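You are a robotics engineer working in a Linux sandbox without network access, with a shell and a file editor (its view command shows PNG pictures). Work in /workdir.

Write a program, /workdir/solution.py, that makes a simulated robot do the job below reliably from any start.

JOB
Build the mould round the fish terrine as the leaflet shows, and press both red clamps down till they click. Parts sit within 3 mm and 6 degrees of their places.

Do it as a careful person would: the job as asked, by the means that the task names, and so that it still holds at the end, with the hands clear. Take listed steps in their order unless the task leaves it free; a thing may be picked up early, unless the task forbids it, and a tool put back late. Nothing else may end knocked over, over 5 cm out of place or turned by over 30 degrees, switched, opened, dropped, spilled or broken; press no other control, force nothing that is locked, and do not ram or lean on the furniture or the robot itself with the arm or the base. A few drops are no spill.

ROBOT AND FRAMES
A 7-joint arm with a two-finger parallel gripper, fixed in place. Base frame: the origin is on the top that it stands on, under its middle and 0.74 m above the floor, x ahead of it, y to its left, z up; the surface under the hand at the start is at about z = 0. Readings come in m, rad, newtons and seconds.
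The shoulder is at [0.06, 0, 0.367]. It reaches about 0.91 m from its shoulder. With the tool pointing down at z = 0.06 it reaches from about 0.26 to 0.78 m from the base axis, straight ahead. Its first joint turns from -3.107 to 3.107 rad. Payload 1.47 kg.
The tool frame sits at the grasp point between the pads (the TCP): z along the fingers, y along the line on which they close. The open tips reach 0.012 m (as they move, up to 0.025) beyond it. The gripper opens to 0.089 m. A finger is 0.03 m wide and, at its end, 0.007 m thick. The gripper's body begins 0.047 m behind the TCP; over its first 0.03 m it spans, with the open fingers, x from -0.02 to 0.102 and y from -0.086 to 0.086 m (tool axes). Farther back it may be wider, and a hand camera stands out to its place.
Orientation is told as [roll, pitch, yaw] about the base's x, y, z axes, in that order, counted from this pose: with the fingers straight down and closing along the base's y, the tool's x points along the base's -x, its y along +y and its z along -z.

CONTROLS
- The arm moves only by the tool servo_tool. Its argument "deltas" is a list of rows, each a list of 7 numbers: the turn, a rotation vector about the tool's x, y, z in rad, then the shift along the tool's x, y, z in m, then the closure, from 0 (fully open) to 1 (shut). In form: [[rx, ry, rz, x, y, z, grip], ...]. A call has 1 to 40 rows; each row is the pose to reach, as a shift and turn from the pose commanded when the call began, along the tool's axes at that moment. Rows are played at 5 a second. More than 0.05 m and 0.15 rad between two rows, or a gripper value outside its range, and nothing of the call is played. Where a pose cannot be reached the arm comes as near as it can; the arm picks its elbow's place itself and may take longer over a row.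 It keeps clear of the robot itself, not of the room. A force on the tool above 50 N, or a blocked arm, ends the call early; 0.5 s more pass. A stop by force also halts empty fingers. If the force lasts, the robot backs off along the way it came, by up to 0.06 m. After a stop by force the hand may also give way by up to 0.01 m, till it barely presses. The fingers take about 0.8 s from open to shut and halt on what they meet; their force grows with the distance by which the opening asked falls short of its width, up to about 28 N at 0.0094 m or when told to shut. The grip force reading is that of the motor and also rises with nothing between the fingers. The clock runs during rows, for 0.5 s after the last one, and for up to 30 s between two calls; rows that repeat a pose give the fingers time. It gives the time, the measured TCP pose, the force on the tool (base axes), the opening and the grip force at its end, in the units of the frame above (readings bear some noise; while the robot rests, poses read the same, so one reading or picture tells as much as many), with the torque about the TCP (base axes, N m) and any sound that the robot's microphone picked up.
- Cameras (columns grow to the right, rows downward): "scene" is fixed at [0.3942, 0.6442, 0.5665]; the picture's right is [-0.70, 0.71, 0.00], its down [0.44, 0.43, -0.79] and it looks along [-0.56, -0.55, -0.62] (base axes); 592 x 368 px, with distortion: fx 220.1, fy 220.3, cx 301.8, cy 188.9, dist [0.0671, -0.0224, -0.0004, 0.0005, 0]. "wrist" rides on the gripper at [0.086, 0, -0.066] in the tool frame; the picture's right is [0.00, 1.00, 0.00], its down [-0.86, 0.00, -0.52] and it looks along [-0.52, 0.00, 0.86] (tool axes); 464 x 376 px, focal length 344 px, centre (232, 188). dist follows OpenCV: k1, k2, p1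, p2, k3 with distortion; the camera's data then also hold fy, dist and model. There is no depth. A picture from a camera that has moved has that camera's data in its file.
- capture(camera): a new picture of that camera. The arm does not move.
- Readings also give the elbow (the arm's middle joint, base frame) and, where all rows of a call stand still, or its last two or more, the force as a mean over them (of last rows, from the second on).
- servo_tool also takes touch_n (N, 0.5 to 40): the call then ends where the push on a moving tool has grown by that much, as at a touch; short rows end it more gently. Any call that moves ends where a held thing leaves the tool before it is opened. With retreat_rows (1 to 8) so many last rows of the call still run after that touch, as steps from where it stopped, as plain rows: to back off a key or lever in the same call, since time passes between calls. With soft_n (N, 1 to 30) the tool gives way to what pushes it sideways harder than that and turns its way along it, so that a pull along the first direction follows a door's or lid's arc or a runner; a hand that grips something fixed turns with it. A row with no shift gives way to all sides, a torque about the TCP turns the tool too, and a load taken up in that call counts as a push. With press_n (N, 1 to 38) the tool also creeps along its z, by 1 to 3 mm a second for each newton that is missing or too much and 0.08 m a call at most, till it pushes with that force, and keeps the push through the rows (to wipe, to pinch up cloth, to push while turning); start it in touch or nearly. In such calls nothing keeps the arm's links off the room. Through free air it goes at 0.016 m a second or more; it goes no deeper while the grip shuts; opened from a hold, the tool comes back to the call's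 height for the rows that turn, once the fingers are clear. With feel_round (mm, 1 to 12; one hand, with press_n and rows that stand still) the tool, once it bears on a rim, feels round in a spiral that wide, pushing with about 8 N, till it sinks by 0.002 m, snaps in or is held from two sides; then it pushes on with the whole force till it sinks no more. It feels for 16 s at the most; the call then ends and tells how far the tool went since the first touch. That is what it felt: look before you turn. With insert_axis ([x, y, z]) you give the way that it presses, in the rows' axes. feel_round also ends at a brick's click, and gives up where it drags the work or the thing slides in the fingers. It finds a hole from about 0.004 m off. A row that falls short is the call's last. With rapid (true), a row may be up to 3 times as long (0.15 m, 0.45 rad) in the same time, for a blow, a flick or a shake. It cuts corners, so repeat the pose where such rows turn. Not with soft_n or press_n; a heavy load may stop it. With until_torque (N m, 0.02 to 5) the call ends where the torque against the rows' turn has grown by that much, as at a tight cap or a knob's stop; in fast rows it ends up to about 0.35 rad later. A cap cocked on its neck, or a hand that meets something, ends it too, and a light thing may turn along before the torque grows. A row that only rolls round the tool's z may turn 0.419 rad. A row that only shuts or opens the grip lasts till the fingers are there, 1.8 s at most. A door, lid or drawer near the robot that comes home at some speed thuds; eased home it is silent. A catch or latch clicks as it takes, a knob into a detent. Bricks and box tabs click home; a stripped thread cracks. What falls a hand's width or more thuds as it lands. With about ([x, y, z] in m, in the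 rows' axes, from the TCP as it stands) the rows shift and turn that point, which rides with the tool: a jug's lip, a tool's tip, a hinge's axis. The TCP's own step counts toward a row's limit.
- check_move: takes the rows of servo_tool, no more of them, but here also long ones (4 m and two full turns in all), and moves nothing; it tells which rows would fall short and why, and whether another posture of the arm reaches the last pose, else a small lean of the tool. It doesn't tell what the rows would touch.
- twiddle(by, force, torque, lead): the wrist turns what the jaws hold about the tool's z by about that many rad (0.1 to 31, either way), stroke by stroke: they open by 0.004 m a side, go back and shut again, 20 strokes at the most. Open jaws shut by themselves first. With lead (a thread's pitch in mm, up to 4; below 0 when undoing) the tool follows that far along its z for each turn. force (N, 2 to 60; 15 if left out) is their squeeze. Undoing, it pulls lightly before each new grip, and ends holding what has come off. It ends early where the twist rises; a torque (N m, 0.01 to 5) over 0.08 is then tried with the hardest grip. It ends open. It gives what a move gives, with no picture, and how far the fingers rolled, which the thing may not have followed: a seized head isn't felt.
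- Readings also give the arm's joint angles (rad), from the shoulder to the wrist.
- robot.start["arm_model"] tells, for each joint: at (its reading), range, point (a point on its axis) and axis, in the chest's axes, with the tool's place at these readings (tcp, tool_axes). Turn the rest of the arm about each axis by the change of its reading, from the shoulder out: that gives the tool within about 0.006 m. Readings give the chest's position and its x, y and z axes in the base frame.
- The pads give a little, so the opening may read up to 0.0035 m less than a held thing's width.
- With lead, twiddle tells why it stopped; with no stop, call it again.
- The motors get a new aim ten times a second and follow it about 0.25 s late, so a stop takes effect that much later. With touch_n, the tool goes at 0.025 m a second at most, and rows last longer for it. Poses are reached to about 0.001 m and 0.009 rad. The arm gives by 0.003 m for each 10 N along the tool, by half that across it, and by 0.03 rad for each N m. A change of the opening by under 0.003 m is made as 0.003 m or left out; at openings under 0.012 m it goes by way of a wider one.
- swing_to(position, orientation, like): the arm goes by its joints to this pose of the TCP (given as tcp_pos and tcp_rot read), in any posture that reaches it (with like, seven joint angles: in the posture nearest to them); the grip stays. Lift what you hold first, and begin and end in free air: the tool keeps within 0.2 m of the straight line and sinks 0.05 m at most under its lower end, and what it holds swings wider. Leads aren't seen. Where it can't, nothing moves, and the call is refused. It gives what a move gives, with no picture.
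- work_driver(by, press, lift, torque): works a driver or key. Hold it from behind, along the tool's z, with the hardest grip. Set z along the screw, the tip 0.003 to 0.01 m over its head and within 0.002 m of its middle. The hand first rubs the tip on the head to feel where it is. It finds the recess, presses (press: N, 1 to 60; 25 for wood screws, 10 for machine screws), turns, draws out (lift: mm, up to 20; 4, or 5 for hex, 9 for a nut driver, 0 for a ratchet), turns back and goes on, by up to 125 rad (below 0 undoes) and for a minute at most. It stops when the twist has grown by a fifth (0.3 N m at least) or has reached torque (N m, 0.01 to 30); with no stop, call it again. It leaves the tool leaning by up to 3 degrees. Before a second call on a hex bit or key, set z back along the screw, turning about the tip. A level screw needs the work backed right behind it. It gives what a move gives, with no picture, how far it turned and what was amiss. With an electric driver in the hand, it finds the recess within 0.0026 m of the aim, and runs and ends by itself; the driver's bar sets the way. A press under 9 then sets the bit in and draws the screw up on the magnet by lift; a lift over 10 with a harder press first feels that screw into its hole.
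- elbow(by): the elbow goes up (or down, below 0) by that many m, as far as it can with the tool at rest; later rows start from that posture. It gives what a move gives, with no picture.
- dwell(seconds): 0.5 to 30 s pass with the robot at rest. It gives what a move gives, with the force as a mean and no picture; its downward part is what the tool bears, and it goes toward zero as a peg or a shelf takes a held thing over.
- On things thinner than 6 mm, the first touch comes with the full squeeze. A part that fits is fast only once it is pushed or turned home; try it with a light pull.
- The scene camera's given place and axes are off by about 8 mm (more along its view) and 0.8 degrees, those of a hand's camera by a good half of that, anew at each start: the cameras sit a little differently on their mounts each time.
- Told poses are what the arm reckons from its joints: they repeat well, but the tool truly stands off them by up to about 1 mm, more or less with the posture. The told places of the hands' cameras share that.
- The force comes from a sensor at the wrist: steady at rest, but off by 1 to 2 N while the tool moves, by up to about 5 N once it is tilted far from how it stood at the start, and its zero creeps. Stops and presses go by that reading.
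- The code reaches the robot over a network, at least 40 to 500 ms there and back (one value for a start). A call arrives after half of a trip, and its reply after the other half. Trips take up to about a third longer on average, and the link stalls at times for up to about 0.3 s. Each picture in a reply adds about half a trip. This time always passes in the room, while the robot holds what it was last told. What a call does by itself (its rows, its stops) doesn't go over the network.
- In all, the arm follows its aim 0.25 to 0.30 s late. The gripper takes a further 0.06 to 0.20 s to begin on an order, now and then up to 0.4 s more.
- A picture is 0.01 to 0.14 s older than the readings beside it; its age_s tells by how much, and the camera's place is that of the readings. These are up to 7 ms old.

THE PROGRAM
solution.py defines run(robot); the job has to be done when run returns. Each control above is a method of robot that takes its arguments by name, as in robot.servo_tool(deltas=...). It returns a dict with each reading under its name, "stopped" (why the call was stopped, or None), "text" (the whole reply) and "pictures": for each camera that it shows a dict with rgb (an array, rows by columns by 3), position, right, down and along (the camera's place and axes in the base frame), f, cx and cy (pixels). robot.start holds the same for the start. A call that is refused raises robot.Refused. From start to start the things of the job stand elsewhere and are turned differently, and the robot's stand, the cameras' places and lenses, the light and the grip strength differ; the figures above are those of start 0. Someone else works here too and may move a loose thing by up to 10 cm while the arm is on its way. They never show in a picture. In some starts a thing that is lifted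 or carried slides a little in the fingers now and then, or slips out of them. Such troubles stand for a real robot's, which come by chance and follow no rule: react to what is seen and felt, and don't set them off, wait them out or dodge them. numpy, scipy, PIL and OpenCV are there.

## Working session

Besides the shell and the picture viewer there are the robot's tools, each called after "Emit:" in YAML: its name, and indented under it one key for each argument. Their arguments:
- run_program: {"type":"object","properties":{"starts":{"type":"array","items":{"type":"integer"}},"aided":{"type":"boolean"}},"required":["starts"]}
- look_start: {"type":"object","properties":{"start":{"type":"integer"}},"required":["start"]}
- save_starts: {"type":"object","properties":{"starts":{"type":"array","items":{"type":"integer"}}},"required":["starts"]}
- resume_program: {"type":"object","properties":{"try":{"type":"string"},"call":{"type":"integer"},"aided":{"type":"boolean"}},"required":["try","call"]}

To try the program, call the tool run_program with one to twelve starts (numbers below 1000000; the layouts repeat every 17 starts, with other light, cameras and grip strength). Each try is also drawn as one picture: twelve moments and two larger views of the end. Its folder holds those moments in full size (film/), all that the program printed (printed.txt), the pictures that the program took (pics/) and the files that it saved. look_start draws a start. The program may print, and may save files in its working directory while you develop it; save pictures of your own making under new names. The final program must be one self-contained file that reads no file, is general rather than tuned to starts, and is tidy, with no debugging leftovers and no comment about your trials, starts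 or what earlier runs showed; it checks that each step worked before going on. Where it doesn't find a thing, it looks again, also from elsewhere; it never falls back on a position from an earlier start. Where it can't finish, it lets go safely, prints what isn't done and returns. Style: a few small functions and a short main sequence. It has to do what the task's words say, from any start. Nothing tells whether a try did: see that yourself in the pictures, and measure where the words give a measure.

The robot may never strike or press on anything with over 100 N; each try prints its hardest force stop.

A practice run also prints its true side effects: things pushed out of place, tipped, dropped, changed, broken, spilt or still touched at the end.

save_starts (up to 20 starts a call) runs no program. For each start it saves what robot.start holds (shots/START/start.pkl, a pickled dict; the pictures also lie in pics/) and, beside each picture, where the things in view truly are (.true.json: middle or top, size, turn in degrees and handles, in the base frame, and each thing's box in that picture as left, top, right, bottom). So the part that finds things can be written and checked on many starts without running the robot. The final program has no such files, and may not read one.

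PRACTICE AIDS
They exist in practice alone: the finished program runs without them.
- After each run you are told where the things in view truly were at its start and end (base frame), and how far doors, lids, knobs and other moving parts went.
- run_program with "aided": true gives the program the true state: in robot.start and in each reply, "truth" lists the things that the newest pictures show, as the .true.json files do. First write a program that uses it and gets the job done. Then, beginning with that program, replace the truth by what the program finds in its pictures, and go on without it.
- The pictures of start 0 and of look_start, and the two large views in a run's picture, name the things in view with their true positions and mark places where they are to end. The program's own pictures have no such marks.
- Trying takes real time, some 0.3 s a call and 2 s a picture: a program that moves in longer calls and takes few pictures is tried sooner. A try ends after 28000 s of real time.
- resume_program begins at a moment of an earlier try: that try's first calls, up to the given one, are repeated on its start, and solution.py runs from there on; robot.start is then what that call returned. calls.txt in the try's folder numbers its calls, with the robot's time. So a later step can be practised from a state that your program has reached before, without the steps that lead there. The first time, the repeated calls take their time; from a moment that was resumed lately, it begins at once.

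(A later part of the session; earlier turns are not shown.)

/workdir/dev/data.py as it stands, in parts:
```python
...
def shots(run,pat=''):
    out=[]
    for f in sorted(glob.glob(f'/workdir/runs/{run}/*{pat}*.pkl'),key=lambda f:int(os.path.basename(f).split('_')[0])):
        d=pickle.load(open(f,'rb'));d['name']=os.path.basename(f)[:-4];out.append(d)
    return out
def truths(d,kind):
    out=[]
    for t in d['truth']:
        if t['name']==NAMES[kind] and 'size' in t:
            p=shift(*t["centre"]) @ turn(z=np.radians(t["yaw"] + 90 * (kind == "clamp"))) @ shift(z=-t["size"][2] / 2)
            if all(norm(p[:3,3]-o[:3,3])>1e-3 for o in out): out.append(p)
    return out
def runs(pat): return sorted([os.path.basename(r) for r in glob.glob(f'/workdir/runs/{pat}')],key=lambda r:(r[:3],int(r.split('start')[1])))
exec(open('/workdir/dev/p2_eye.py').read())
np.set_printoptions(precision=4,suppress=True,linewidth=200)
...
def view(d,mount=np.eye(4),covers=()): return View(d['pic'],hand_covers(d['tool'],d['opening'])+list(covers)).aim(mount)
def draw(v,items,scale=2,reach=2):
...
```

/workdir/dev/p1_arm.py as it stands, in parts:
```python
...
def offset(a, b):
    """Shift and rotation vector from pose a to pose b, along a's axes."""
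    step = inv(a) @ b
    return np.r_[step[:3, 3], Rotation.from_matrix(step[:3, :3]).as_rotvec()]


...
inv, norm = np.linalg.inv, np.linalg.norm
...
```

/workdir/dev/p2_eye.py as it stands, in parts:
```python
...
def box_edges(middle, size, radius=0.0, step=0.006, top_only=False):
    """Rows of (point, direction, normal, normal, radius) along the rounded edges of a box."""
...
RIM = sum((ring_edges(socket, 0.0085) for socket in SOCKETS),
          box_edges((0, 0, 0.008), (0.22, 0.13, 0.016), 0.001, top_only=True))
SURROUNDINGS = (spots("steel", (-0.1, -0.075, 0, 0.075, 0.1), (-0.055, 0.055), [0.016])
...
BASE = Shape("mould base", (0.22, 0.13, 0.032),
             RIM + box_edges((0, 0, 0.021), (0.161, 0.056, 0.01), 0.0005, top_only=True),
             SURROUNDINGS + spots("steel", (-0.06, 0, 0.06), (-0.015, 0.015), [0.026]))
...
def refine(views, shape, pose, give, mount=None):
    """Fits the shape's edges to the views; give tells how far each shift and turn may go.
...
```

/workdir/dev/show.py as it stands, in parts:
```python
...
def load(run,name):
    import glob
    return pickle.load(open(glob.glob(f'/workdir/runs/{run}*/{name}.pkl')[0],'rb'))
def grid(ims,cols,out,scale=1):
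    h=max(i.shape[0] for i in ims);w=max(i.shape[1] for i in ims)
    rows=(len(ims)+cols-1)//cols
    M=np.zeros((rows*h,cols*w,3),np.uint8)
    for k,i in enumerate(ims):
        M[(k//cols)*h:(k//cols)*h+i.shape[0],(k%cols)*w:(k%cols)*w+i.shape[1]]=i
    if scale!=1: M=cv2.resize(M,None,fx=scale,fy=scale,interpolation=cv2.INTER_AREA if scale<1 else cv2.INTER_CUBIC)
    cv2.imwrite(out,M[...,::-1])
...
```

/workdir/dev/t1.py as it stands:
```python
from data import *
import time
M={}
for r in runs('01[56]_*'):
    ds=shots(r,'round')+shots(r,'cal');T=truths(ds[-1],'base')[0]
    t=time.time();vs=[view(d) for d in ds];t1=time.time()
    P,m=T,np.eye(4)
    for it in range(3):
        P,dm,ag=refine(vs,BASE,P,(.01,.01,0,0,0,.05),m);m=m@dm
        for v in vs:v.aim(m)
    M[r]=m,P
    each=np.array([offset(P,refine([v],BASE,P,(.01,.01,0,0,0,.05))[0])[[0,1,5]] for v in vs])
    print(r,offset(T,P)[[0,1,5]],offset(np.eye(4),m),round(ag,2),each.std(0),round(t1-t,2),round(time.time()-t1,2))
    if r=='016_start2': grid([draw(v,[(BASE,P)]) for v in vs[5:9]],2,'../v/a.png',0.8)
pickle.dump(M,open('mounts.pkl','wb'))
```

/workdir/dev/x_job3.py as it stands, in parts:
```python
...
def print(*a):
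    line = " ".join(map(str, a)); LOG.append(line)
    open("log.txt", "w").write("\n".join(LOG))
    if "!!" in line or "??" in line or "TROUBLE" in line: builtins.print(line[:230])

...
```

```bash
cd /workdir; cat dev/x_job3.py; cat dev/show.py; ls runs 2>/dev/null | head -50
```

```text
# ---------------------------------------------------------------- aided experiment
import pickle
np.set_printoptions(precision=4, suppress=True, linewidth=170)
NAMES = dict(base="mould base", terrine="fish terrine", long="long side plate", end="end plate",
             board="pressing board", clamp="bridge clamp", tray="terrine tray", drainer="plate drainer", leaflet="terrine mould leaflet")
SHOT = [0]
KNOWN = {k: [] for k in NAMES}
HELD = [None]
PICKED = [None, 0]

def true_pose(t, kind):
    return shift(*t["centre"]) @ turn(z=np.radians(t["yaw"] + 90 * (kind == "clamp"))) @ shift(z=-t["size"][2] / 2)

def learn(truth, tag):
    for kind, name in NAMES.items():
        ts = []
        for t in truth:
            if t["name"] == name and "size" in t and all(t["centre"] != u["centre"] for u in ts): ts.append(t)
        for t in ts:
            p = true_pose(t, kind)
            d = [norm(p[:3, 3] - o[:3, 3]) for o in KNOWN[kind]]
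            if len(d) < (2 if kind in ("long", "end", "clamp") else 1) and (not d or min(d) > 0.03):
                KNOWN[kind].append(p); continue
            k = int(np.argmin(d))
            if d[k] > 0.004 and HELD[0] != (kind, k):
                print("  !! MOVED" if d[k] > 0.008 else "  moved", tag, kind, k, offset(KNOWN[kind][k], p), t["tilt"])
            KNOWN[kind][k] = p

def look(arm, tag, camera="wrist"):
    o = arm.robot.capture(camera=camera)
    SHOT[0] += 1
    pickle.dump(dict(pic=o["pictures"][camera], truth=o.get("truth"), tool=arm.pose, opening=arm.reply["opening"]),
                open(f"{SHOT[0]:02d}_{tag}.pkl", "wb"))
    learn(o["truth"], tag)
    return o["truth"]

SPEC = dict(  # tip height in part, grip yaw, open, shut, seat z
    terrine=(0.018, 0, 0.064, 0.0510, 0.026), long=(0.046, 0, 0.03, 0.0, 0.016), end=(0.042, 0, 0.03, 0.0, 0.016),
    board=(0.016, np.pi / 2, 0.045, 0.0, 0.076), clamp=(0.072, 0, 0.035, 0.0, 0.018))
HIGH = 0.135

def at_height(pose, z):
    return shift(z=z - pose[2, 3]) @ pose

def eased(pose):
    out = pose[:2, 3] - (0.06, 0)
    r = norm(out)
    return shift(*(out / r * np.clip(np.clip(r, 0.30, 0.60) - r, -0.1, 0.1))) @ pose

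def choose(arm, kind, part, goal):
    tip, yaw, wide, narrow, seat = SPEC[kind]
    options = []
    for flip, lean, again in product((0, np.pi), (0, -0.15, 0.15, -0.3, 0.3), (0, np.pi)):
        if kind == "board" and (abs(lean) > 0 and False): continue
        grasp = shift(z=tip + (0.015 * abs(np.sin(lean)) if kind in ("terrine", "board") else 0)) @ turn(z=yaw + flip) @ turn(y=lean) @ DOWN @ shift(z=-tip_reach(narrow))
        g = goal @ turn(z=again) @ shift(z=seat)
        if abs(offset(part, g)[5]) > 2.4: continue
        path = [part, shift(z=0.035) @ part, eased(at_height(part, HIGH)), at_height(g, HIGH), g]
        path = [p @ grasp for p in path]
        q, cost = arm.model.plan(path[2:0:-1] + path, arm.joints)
        options.append((cost + 4 * abs(lean), q, path, lean, grasp, again))
    return sorted(options, key=lambda o: o[0])

def pull_tray(arm, options):
    tray = KNOWN["tray"][0]
    if (inv(tray) @ KNOWN["terrine"][0])[1, 3] > 0: tray = tray @ turn(z=np.pi)
    away = tray[:3, 1]
    for d in np.arange(0, 0.046, 0.005):
        if arm.reaches(shift(*(away * d)) @ options[0][2][0]): break
    print("tray pull needed", d)
    if d == 0: return False
    d = min(d + 0.004, 0.045)
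    best = []
    for side, flip in product((-1, 1), (0, np.pi)):
        grip = tray @ shift(side * 0.123, 0.03, 0.007) @ turn(z=np.pi / 2 + flip) @ DOWN @ shift(z=-0.0245)
        path = [shift(z=0.13) @ grip, grip, shift(*(away * d)) @ grip]
        q, cost = arm.model.plan(path, arm.joints)
        best.append((cost + 3 * norm(grip[:2, 3] - KNOWN["base"][0][:2, 3]), q, path))
    cost, q, path = min(best, key=lambda b: b[0])
    print("  tray cost", cost)
    arm.jaws(0.024)
    arm.swing(shift(z=0.08) @ path[0], q); arm.move(path[0]); look(arm, "rim")
    print(arm.move(path[1], speed=0.06)); f0 = arm.force(); t0 = np.array(arm.reply["torque"])
    print("  rim", arm.jaws(0), arm.force() - f0)
    print("  pull", arm.move(path[2], speed=0.02), arm.force() - f0, arm.reply["torque"] - t0)
    for kind in ("terrine", "board", "clamp", "tray"): KNOWN[kind] = [shift(*(away * d)) @ p for p in KNOWN[kind]]
    arm.jaws(0.02); arm.move(shift(z=0.13) @ arm.aim); look(arm, "pulled")
    arm.move(shift(z=0.08) @ arm.aim)
    return True

def in_hand(arm, truth, kind, k, grasp, tag):
    p = KNOWN[kind][k]
    t = [t for t in truth if t["name"] == NAMES[kind] and "size" in t and np.allclose(true_pose(t, kind), p)]
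    off = offset(arm.pose @ inv(grasp), p)[:3]
    dy = (np.degrees(heading(grasp @ inv(arm.pose) @ p)) + 90) % 180 - 90
    if not t or norm(off) > 0.0025 or t[0]["tilt"] > 2 or abs(dy) > 1.2: print("  ?? in hand", kind, tag, off, round(dy, 1), t and (t[0]["tilt"], t[0]["foot_top_z"]))

def checked(arm, ok, tag):
    if not ok:
        print("  !! STOP", tag, arm.reply["stopped"][:45], arm.reply.get("heard"), HELD[0], HELD[0] and arm.pose[:3, 3] - PICKED[0][:3, 3], arm.reply["opening"])
        arm.robot.dwell(seconds=1.0)
        arm.move(shift(z=0.06) @ arm.aim)
        for cam in ("scene", "wrist"):
            for t in look(arm, "stop" + cam, cam):
                if HELD[0] and t["name"] == NAMES[HELD[0][0]] and "size" in t and np.allclose(true_pose(t, HELD[0][0]), KNOWN[HELD[0][0]][HELD[0][1]]):
                    print("  !! lies", offset(PICKED[0], true_pose(t, HELD[0][0])), t.get("tilt"), t.get("foot_top_z")); PICKED[1] = t["tilt"]
        raise Trouble(tag)

def transfer(arm, kind, k, place):
    tip, yaw, wide, narrow, seat = SPEC[kind]
    for attempt in range(4):
        part = KNOWN[kind][k]
        arm.jaws(wide)
        options = choose(arm, kind, part, KNOWN["base"][0] @ place)
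        if kind == "terrine" and attempt == 0 and pull_tray(arm, options): continue
        if kind == "terrine": options = [next((o for o in options[:8] if arm.reaches(o[2][0])), options[0])]
        cost, q, path, lean, grasp, again = options[0]
        print(kind, "cost", round(cost, 2), "lean", lean, "q", q)
        arm.swing(path[2], q)
        look(arm, kind + "_hover")
        if norm(KNOWN[kind][k][:3, 3] - part[:3, 3]) > 0.002: continue
        checked(arm, arm.move(path[1]), "approach"); look(arm, kind + "_low")
        if norm(KNOWN[kind][k][:3, 3] - part[:3, 3]) > 0.002: arm.move(path[2]); continue
        break
    checked(arm, arm.move(path[0], speed=0.05), "descend")
    f0 = arm.force(); t0 = np.array(arm.reply["torque"])
    print("  shut", arm.jaws(narrow), arm.reply["gripper_force"], arm.force() - f0)
    HELD[0] = kind, k; PICKED[:] = part, 0
    checked(arm, arm.move(path[1], speed=0.05), "lift")
    print("  lifted", arm.force() - f0, arm.reply["torque"] - t0, arm.reply["opening"])
    checked(arm, arm.move(path[2]), "rise")
    KNOWN[kind][k] = arm.pose @ inv(grasp)
    in_hand(arm, look(arm, kind + "_lifted"), kind, k, grasp, "lifted")
    checked(arm, arm.move(path[3]), "carry")
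    KNOWN[kind][k] = arm.pose @ inv(grasp)
    in_hand(arm, look(arm, kind + "_over"), kind, k, grasp, "over")
    base = KNOWN["base"][0]
    goal = base @ place @ turn(z=again) @ shift(z=seat) @ grasp
    checked(arm, arm.move(at_height(goal, arm.aim[2, 3])), "shift")
    f1 = arm.force()
    low = dict(terrine=0.025, long=0.075, end=0.085, board=0.025, clamp=0.035)[kind]
    checked(arm, arm.move(shift(z=low) @ goal), "lower")
    KNOWN[kind][k] = arm.pose @ inv(grasp)
    in_hand(arm, look(arm, kind + "_near"), kind, k, grasp, "near")
    stop = 0.061 - tip + 0.015 * abs(np.sin(lean)) if kind in ("long", "end") else 0.002 if kind == "clamp" else -0.003
    print("  down", arm.move(shift(z=stop) @ goal, speed=0.025, touch_n=3), "above seat", round(arm.pose[2, 3] - goal[2, 3], 4), arm.force() - f1, arm.reply["opening"])
    arm.jaws(dict(terrine=0.064, long=0.014, end=0.014, board=0.04, clamp=0.03)[kind])
    arm.move(shift(z=0.05) @ arm.aim)
    if kind == "clamp":
        arm.jaws(0); arm.heard = ""
        top = at_height(goal @ turn(y=lean * 0), 0.111 + 0.0243)
        arm.move(shift(z=0.008) @ top)
        arm.move(shift(z=-0.004) @ top, touch_n=3)
        z = arm.pose[2, 3] - 0.0243
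        arm.note(arm.robot.servo_tool(deltas=[arm.row(arm.aim)] * 10, press_n=20)); arm.aim = arm.pose
        print("  press", z, arm.pose[2, 3] - 0.0243, arm.heard)
    arm.move(at_height(goal, HIGH + 0.11))
    KNOWN[kind][k] = goal @ inv(grasp)
    truth = look(arm, kind + "_after")
    print("  placed", offset(base @ place @ shift(z=seat), KNOWN[kind][k]), [t["tilt"] for t in truth if t["name"] == NAMES[kind] and "tilt" in t])
    o = offset(base @ place @ shift(z=seat), KNOWN[kind][k])
    if norm(o[:3]) > 0.0027: print("  !! badly placed", kind, o)
    HELD[0] = None

def pirouette(arm, xy, z, tag):
    az = np.arctan2(xy[1], xy[0] - 0.06)
    for rel in (2.3, 0.8, -0.8, -2.3):
        arm.swing(shift(*xy, z) @ turn(z=az + np.pi + rel) @ DOWN)
        look(arm, tag)

import builtins
LOG = []
def print(*a):
    line = " ".join(map(str, a)); LOG.append(line)
    open("log.txt", "w").write("\n".join(LOG))
    if "!!" in line or "??" in line or "TROUBLE" in line: builtins.print(line[:230])

def run(robot):
    arm = Arm(robot)
    learn(robot.start["truth"], "start")
    arm.move(at_height(arm.aim, 0.36))
    pirouette(arm, arm.aim[:2, 3], 0.36, "scan")
    if any(len(KNOWN[k]) < (2 if k in ("long", "end", "clamp") else 1) for k in SPEC): pirouette(arm, eased(KNOWN["base"][0])[:2, 3], 0.36, "round")
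    order = lambda kind: sorted((0, 1), key=lambda k: norm(KNOWN[kind][k][:2, 3]))
    jobs = [("terrine", 0, np.eye(4))]
    jobs += [("long", k, shift(y=y)) for k, y in zip(order("long"), (0.0315, -0.0315))]
    jobs += [("end", k, shift(x=x) @ turn(z=np.pi / 2)) for k, x in zip(order("end"), (0.084, -0.084))]
    jobs += [("board", 0, np.eye(4))]
    jobs += [("clamp", k, shift(x=x) @ turn(z=np.pi / 2)) for k, x in zip(order("clamp"), (0.05, -0.05))]
    for kind, k, place in jobs:
        for attempt in range(3):
            try:
                transfer(arm, kind, k, place)
                break
            except Trouble as e:
                print("TROUBLE", e)
                HELD[0] = None
                if PICKED[1] > 20: return
import sys,pickle,cv2,numpy as np
def load(run,name):
    import glob
    return pickle.load(open(glob.glob(f'/workdir/runs/{run}*/{name}.pkl')[0],'rb'))
def grid(ims,cols,out,scale=1):
    h=max(i.shape[0] for i in ims);w=max(i.shape[1] for i in ims)
    rows=(len(ims)+cols-1)//cols
    M=np.zeros((rows*h,cols*w,3),np.uint8)
    for k,i in enumerate(ims):
        M[(k//cols)*h:(k//cols)*h+i.shape[0],(k%cols)*w:(k%cols)*w+i.shape[1]]=i
    if scale!=1: M=cv2.resize(M,None,fx=scale,fy=scale,interpolation=cv2.INTER_AREA if scale<1 else cv2.INTER_CUBIC)
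    cv2.imwrite(out,M[...,::-1])
if __name__=='__main__':
    run,cols,sc=sys.argv[1],int(sys.argv[2]),float(sys.argv[3])
    ims=[]
    for n in sys.argv[4:]:
        i=load(run,n)['pic']['rgb'].copy(); cv2.putText(i,n,(3,14),0,0.5,(255,255,0),1); ims.append(i)
    grid(ims,cols,'/workdir/v/a.png',sc)
002_start7
003_start0
004_start0
005_start3
005_start4
006_start1
007_start3
008_start4
009_start3
010_start3
011_start3
013_start8
014_start8
015_start11
015_start3
015_start6
016_start0
016_start1
016_start10
016_start12
016_start13
016_start14
016_start15
016_start2
016_start4
016_start5
016_start7
016_start9
017_start10
017_start15
017_start16
017_start17
017_start18
017_start19
017_start20
017_start21
017_start22
017_start23
017_start4
017_start6
018_start1
018_start11
018_start2
018_start8
019_start11
```

```bash
cd /workdir/dev; python - <<'E'
s=open('p2_eye.py').read()
s=s.replace('box_edges((0, 0, 0.008), (0.22, 0.13, 0.016), 0.001, top_only=True))','box_edges((0, 0, 0.008), (0.219, 0.129, 0.0156), 0.001, top_only=True))')
s=s.replace('box_edges((0, 0, 0.021), (0.161, 0.056, 0.01), 0.0005, top_only=True)','box_edges((0, 0, 0.0215), (0.1608, 0.0553, 0.01), 0.0005, top_only=True)')
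open('p2_eye.py','w').write(s)
E
python t1.py; python - <<'E'
from data import *
for r in ('015_start3','015_start6','016_start1','016_start14','016_start2'):
    ds=shots(r)
    T0=None
    print(r,[ (d['name'],truths(d,'base')[0][:2,3].round(4).tolist()) for d in ds if truths(d,'base')][::8])
    print([t for t in ds[8]['truth'] if t['name']=='mould base'])
E
```

```text
015_start3 [ 0.0013 -0.0005 -0.0083] [-0.001   0.0051 -0.0026  0.0005 -0.0024 -0.0016] 0.95 [0.0002 0.0001 0.0011] 0.8 0.7
015_start6 [0.0016 0.0003 0.0075] [ 0.0015  0.0042  0.0016 -0.004  -0.0003  0.0015] 0.97 [0.0002 0.     0.0008] 0.69 1.14
015_start11 [ 0.0004  0.0003 -0.0011] [-0.0001 -0.0038 -0.01   -0.0009  0.0015  0.0096] 0.96 [0.0002 0.0001 0.0007] 0.71 0.74
016_start0 [ 0.001  -0.0002 -0.0075] [-0.0005  0.0036 -0.0107 -0.0074 -0.0014 -0.0036] 0.97 [0.0001 0.0001 0.0009] 0.55 0.69
016_start1 [-0.0014 -0.     -0.0065] [ 0.0006  0.0052  0.0022 -0.0037 -0.0102  0.0046] 0.97 [0.0002 0.0001 0.001 ] 0.75 1.0
016_start2 [ 0.0005 -0.0002 -0.0012] [-0.0022 -0.0003 -0.002   0.0037 -0.0023  0.0023] 0.92 [0.0001 0.0002 0.0008] 0.52 0.72
016_start4 [ 0.0003 -0.0004  0.0073] [-0.0011  0.0012  0.0003 -0.0062  0.0044 -0.0052] 0.97 [0.0003 0.0001 0.0007] 0.56 0.76
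016_start5 [ 0.0001  0.0005 -0.0023] [-0.0047  0.0014 -0.0049 -0.003  -0.0024  0.0028] 0.97 [0.0001 0.0002 0.0004] 0.52 0.69
016_start7 [ 0.0001 -0.0004  0.0048] [-0.0003  0.0028 -0.0066  0.0029  0.0083 -0.0045] 0.96 [0.0002 0.0002 0.0007] 0.54 1.04
016_start9 [-0.0002 -0.0002 -0.0023] [ 0.0016  0.0034 -0.0045 -0.0056  0.0055 -0.0008] 0.95 [0.0001 0.0001 0.0006] 0.7 0.89
016_start10 [ 0.0003  0.0002 -0.0099] [-0.0025 -0.0008  0.0084  0.0047 -0.0013  0.0046] 0.97 [0.0001 0.0001 0.0007] 0.72 1.09
016_start12 [-0.0004  0.0003 -0.007 ] [ 0.0035  0.0061 -0.002   0.0037  0.0115 -0.0085] 0.96 [0.0002 0.0001 0.0004] 0.62 0.76
016_start13 [ 0.001  -0.0001  0.0017] [ 0.001   0.0019  0.0068  0.003  -0.0088 -0.0031] 0.94 [0.0003 0.0001 0.0008] 0.52 0.77
016_start14 [-0.0022  0.      0.0097] [ 0.0027  0.0001  0.0016 -0.0044  0.0025 -0.0045] 0.94 [0.0006 0.0001 0.0016] 0.55 0.96
016_start15 [0.0001 0.0001 0.0038] [ 0.0057 -0.0018  0.0004 -0.003  -0.0108  0.0078] 0.96 [0.0002 0.0002 0.0008] 0.58 0.74
015_start3 [('01_scan', [0.213, 0.364]), ('09_cal', [0.213, 0.364]), ('17_terrine_low', [0.213, 0.364]), ('25_long_over', [0.213, 0.364]), ('33_long_after', [0.213, 0.364]), ('41_end_low', [0.213, 0.364]), ('49_board_over', [0.213, 0.364]), ('57_clamp_after', [0.213, 0.364])]
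[{'name': 'mould base', 'centre': [0.213, 0.364, 0.016], 'size': [0.22, 0.13, 0.032], 'yaw': 157.0, 'tilt': 0, 'foot_top_z': [0.0, 0.032]}]
015_start6 [('01_scan', [0.384, -0.005]), ('09_cal', [0.384, -0.005]), ('17_terrine_low', [0.384, -0.005]), ('25_long_over', [0.384, -0.005]), ('33_long_after', [0.384, -0.005]), ('41_end_low', [0.384, -0.005]), ('49_board_over', [0.384, -0.005]), ('57_clamp_after', [0.384, -0.005])]
[{'name': 'mould base', 'centre': [0.384, -0.005, 0.016], 'size': [0.22, 0.13, 0.032], 'yaw': -13.0, 'tilt': 0, 'foot_top_z': [0.0, 0.032]}]
016_start1 [('01_scan', [0.396, -0.205]), ('09_cal', [0.396, -0.205]), ('17_terrine_over', [0.396, -0.205]), ('25_long_after', [0.396, -0.205]), ('33_end_low', [0.396, -0.205]), ('41_end_over', [0.396, -0.205]), ('49_board_over', [0.396, -0.205]), ('57_clamp_after', [0.396, -0.205])]
[{'name': 'mould base', 'centre': [0.396, -0.205, 0.016], 'size': [0.22, 0.13, 0.032], 'yaw': -94.0, 'tilt': 0, 'foot_top_z': [0.0, 0.032]}]
016_start14 [('01_scan', [0.512, 0.058]), ('09_cal', [0.512, 0.058]), ('17_terrine_over', [0.512, 0.058]), ('25_long_after', [0.512, 0.058]), ('33_end_low', [0.512, 0.058]), ('41_end_over', [0.512, 0.058]), ('49_board_after', [0.512, 0.058]), ('57_clamp_low', [0.512, 0.058])]
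[{'name': 'mould base', 'centre': [0.512, 0.058, 0.016], 'size': [0.22, 0.13, 0.032], 'yaw': 159.0, 'tilt': 0, 'foot_top_z': [0.0, 0.032]}]
016_start2 [('01_scan', [0.433, -0.172]), ('09_cal', [0.433, -0.172]), ('17_terrine_over', [0.433, -0.172]), ('25_long_after', [0.433, -0.172]), ('33_end_low', [0.433, -0.172]), ('41_end_over', [0.433, -0.172]), ('49_board_after', [0.433, -0.172]), ('57_clamp_low', [0.433, -0.172])]
[{'name': 'mould base', 'centre': [0.433, -0.172, 0.016], 'size': [0.22, 0.13, 0.032], 'yaw': 174.0, 'tilt': 0, 'foot_top_z': [0.0, 0.032]}]
```

```bash
cd /workdir/dev; python - <<'E'
from data import *
M=pickle.load(open('mounts.pkl','rb'))
r='016_start14';m,P=M[r]
ds=shots(r,'round')+shots(r,'cal');vs=[view(d,m) for d in ds]
for v,d in zip(vs,ds):
    print(d['name'],offset(P,refine([v],BASE,P,(.01,.01,0,0,0,.05))[0])[[0,1,5]], d['tool'][:3,3])
grid([draw(v,[(BASE,P)]) for v in vs[4:8]],2,'../v/a.png',0.75)
E
```

```text
05_round [-0.0004  0.0003  0.0002] [0.5124 0.0579 0.3601]
06_round [-0.0005  0.0002 -0.0018] [0.5118 0.0579 0.3598]
07_round [-0.0009  0.     -0.0009] [0.5122 0.0583 0.3604]
08_round [-0.0003  0.0002  0.0009] [0.5118 0.0578 0.36  ]
09_cal [ 0.001  -0.0001  0.0031] [0.4646 0.0379 0.1999]
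10_cal [ 0.0008 -0.0001  0.0025] [0.5632 0.0587 0.1597]
11_cal [ 0.0002 -0.     -0.0013] [0.5222 0.0598 0.2   ]
12_cal [ 0.0001 -0.0001 -0.0007] [0.561  0.0708 0.1601]
13_cal [ 0.0001 -0.0001  0.0006] [0.4612 0.0653 0.2001]
```

View /workdir/v/a.png

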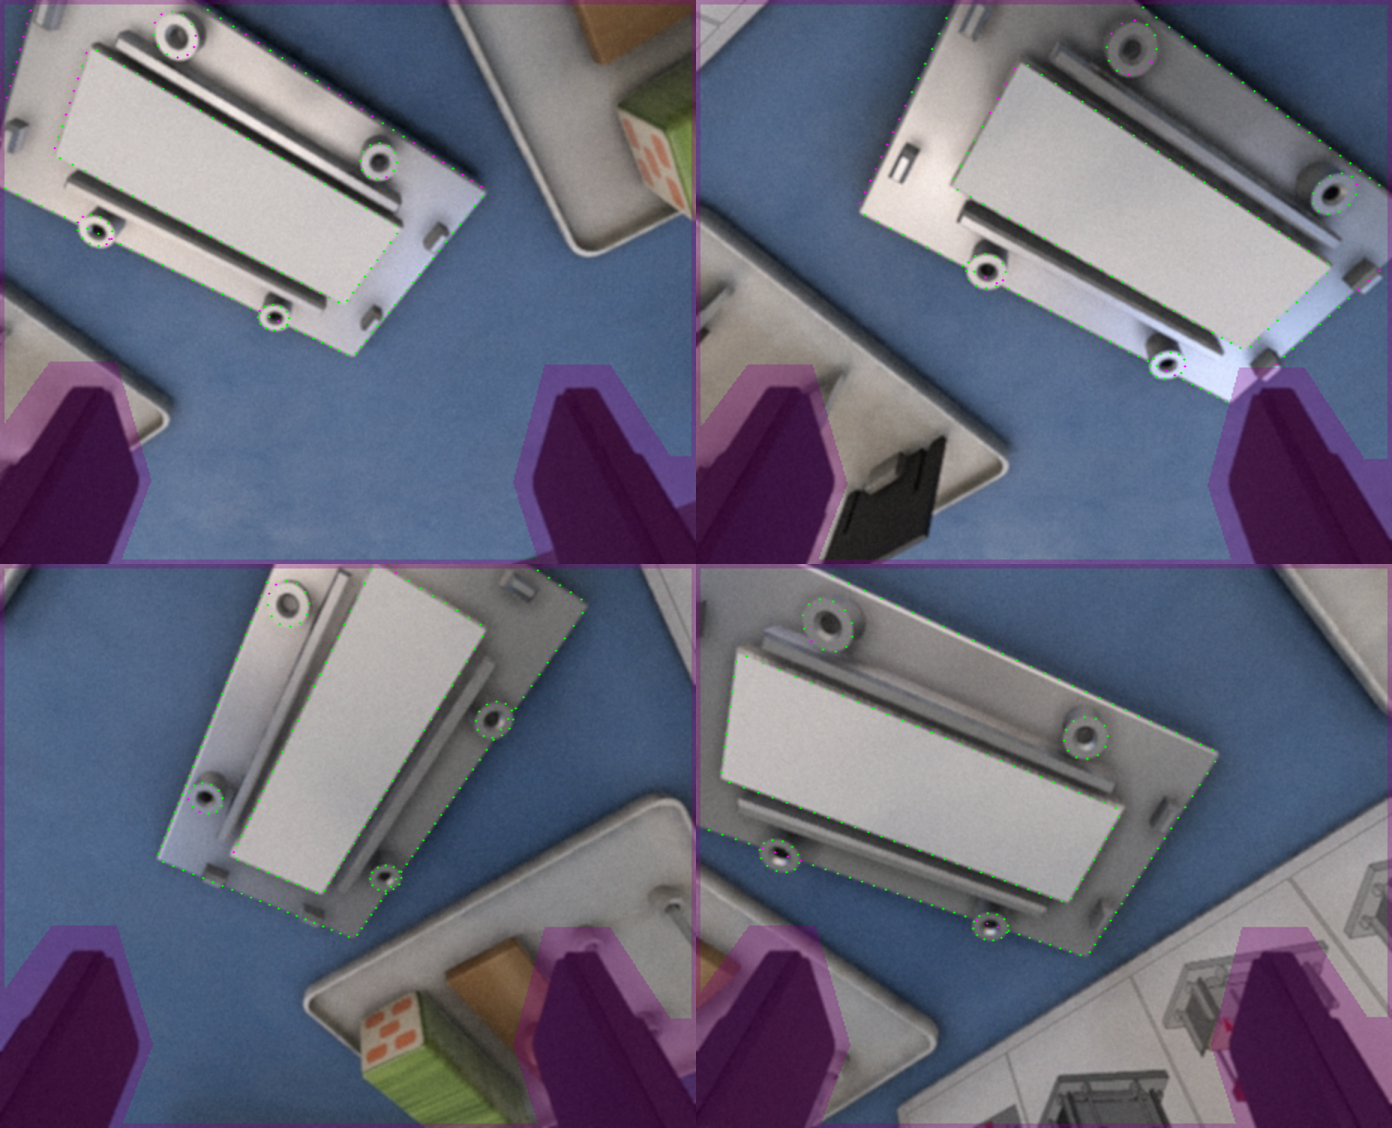

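```bash
cd /workdir/dev; python - <<'E'
from data import *
import json
for s in range(17):
    st=pickle.load(open(f'../shots/{s}/start.pkl','rb'))
    T=sum([json.load(open(f)) if isinstance(json.load(open(f)),list) else json.load(open(f))['things'] for f in glob.glob(f'../shots/{s}/**/*.true.json',recursive=True)],[])
    g=lambda n:next((np.array(t['centre'][:2]) for t in T if t['name']==n and 'centre' in t),None)
    p=np.array(st['tcp_pos'])
    print(s,p.round(2),[ (None if g(n) is None else (g(n).round(2).tolist(),round(norm(g(n)-p[:2]),2))) for n in ('mould base','terrine tray','plate drainer','terrine mould leaflet')])
E
```

```text
0 [ 0.24 -0.31  0.28] [([0.34, -0.03], np.float64(0.3)), ([0.19, -0.26], np.float64(0.07)), None, ([0.55, -0.27], np.float64(0.31))]
1 [ 0.25 -0.36  0.25] [([0.4, -0.2], np.float64(0.22)), ([0.15, -0.31], np.float64(0.11)), None, ([0.41, -0.58], np.float64(0.28))]
2 [ 0.14 -0.33  0.3 ] [([0.43, -0.17], np.float64(0.33)), ([0.16, -0.31], np.float64(0.03)), None, None]
3 [-0.03  0.41  0.32] [([0.21, 0.36], np.float64(0.24)), None, None, None]
4 [ 0.41 -0.21  0.32] [([0.41, 0.08], np.float64(0.28)), ([0.26, -0.12], np.float64(0.18)), None, ([0.66, -0.08], np.float64(0.27))]
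5 [ 0.34 -0.16  0.28] [([0.33, 0.0], np.float64(0.17)), ([0.21, -0.24], np.float64(0.15)), ([0.56, 0.12], np.float64(0.36)), ([0.52, -0.28], np.float64(0.21))]
6 [ 0.46 -0.05  0.28] [([0.38, -0.0], np.float64(0.09)), ([0.22, -0.22], np.float64(0.29)), ([0.6, 0.16], np.float64(0.25)), ([0.61, -0.2], np.float64(0.21))]
7 [ 0.45 -0.11  0.29] [([0.31, -0.32], np.float64(0.25)), None, ([0.56, -0.29], np.float64(0.22)), None]
8 [ 0.41 -0.01  0.35] [([0.49, 0.04], np.float64(0.1)), ([0.29, -0.15], np.float64(0.18)), None, ([0.67, -0.13], np.float64(0.29))]
9 [-0.03  0.43  0.29] [([0.22, 0.41], np.float64(0.25)), None, None, None]
10 [0.23 0.34 0.33] [([0.45, 0.16], np.float64(0.28)), None, None, None]
11 [ 0.3  -0.39  0.26] [([0.47, -0.31], np.float64(0.19)), ([0.14, -0.31], np.float64(0.17)), None, ([0.52, -0.58], np.float64(0.29))]
12 [ 0.1  -0.4   0.28] [([0.37, -0.31], np.float64(0.28)), ([0.15, -0.31], np.float64(0.1)), None, None]
13 [ 0.36 -0.2   0.32] [([0.37, 0.04], np.float64(0.25)), ([0.23, -0.21], np.float64(0.13)), None, ([0.59, -0.24], np.float64(0.23))]
14 [0.4  0.12 0.36] [([0.51, 0.06], np.float64(0.13)), ([0.33, -0.12], np.float64(0.25)), None, None]
15 [ 0.51 -0.16  0.28] [([0.29, -0.02], np.float64(0.27)), ([0.19, -0.25], np.float64(0.33)), ([0.54, 0.09], np.float64(0.25)), ([0.55, -0.25], np.float64(0.1))]
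16 [0.36 0.14 0.3 ] [([0.28, 0.41], np.float64(0.28)), ([0.31, 0.15], np.float64(0.05)), None, ([0.57, 0.37], np.float64(0.31))]
```

```bash
cd /workdir/dev; python - <<'E'
from data import *
ds=shots('016_start2')
seen={}
for d in ds:
    for t in d['truth']:
        seen.setdefault(t['name'],t)
for k,t in seen.items(): print(t)
print([d['name'] for d in ds])
ims=[d['pic']['rgb'] for d in ds if any(k in d['name'] for k in ('long_hover','long_low','end_hover','end_low'))]
grid(ims,4,'../v/a.png',0.75)
E
```

```text
{'name': 'mould base', 'centre': [0.433, -0.172, 0.016], 'size': [0.22, 0.13, 0.032], 'yaw': 174.0, 'tilt': 0, 'foot_top_z': [0.0, 0.032]}
{'name': 'long side plate', 'centre': [0.69, -0.293, 0.037], 'size': [0.194, 0.004, 0.066], 'yaw': 180.0, 'tilt': 0, 'foot_top_z': [0.004, 0.07]}
{'name': 'end plate', 'centre': [0.748, -0.221, 0.037], 'size': [0.092, 0.004, 0.066], 'yaw': 180.0, 'tilt': 0, 'foot_top_z': [0.004, 0.07]}
{'name': 'fish terrine', 'centre': [0.156, -0.221, 0.029], 'size': [0.157, 0.053, 0.05], 'yaw': -179.0, 'tilt': 0, 'foot_top_z': [0.004, 0.054]}
{'name': 'pressing board', 'centre': [0.157, -0.297, 0.022], 'size': [0.16, 0.055, 0.036], 'yaw': -179.0, 'tilt': 0, 'foot_top_z': [0.004, 0.04]}
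{'name': 'bridge clamp', 'centre': [0.158, -0.358, 0.051], 'size': [0.014, 0.122, 0.093], 'yaw': -89.0, 'tilt': 3, 'foot_top_z': [0.004, 0.097]}
{'name': 'terrine tray', 'centre': [0.157, -0.309, 0.009], 'size': [0.25, 0.27, 0.018], 'yaw': -179.0, 'tilt': 0, 'foot_top_z': [0.0, 0.018]}
{'name': 'plate drainer', 'centre': [0.69, -0.293, 0.01], 'size': [0.25, 0.23, 0.02], 'yaw': 180.0, 'tilt': 0, 'foot_top_z': [0.0, 0.02]}
{'name': 'terrine mould leaflet', 'centre': [0.477, -0.568, 0.133], 'size': [0.42, 0.193, 0.265], 'yaw': 179.0, 'tilt': 0, 'foot_top_z': [0.0, 0.265]}
{'name': 'napkin', 'centre': [0.991, -0.261, 0.016], 'corners': [[1.012, -0.371, 0.001], [1.096, -0.164, 0.001], [0.933, -0.123, 0.018], [0.819, -0.248, 0.001]], 'top_z': 0.062, 'own_corners': [[1.003, -0.299, 0.001], [0.948, -0.35, 0.015], [0.819, -0.248, 0.001], [1.096, -0.164, 0.001]], 'lies_open': 0.37}
['01_scan', '02_scan', '03_scan', '04_scan', '05_round', '06_round', '07_round', '08_round', '09_cal', '10_cal', '11_cal', '12_cal', '13_cal', '14_terrine_hover', '15_terrine_low', '16_terrine_lifted', '17_terrine_over', '18_terrine_near', '19_terrine_after', '20_long_hover', '21_long_low', '22_long_lifted', '23_long_over', '24_long_near', '25_long_after', '26_long_hover', '27_long_low', '28_long_lifted', '29_long_over', '30_long_near', '31_long_after', '32_end_hover', '33_end_low', '34_end_lifted', '35_end_over', '36_end_near', '37_end_after', '38_end_hover', '39_end_low', '40_end_lifted', '41_end_over', '42_end_near', '43_end_after', '44_board_hover', '45_board_low', '46_board_lifted', '47_board_over', '48_board_near', '49_board_after', '50_clamp_hover', '51_clamp_low', '52_clamp_lifted', '53_clamp_over', '54_clamp_near', '55_clamp_after', '56_clamp_hover', '57_clamp_low', '58_clamp_lifted', '59_clamp_over',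 '60_clamp_near', '61_clamp_after']
```

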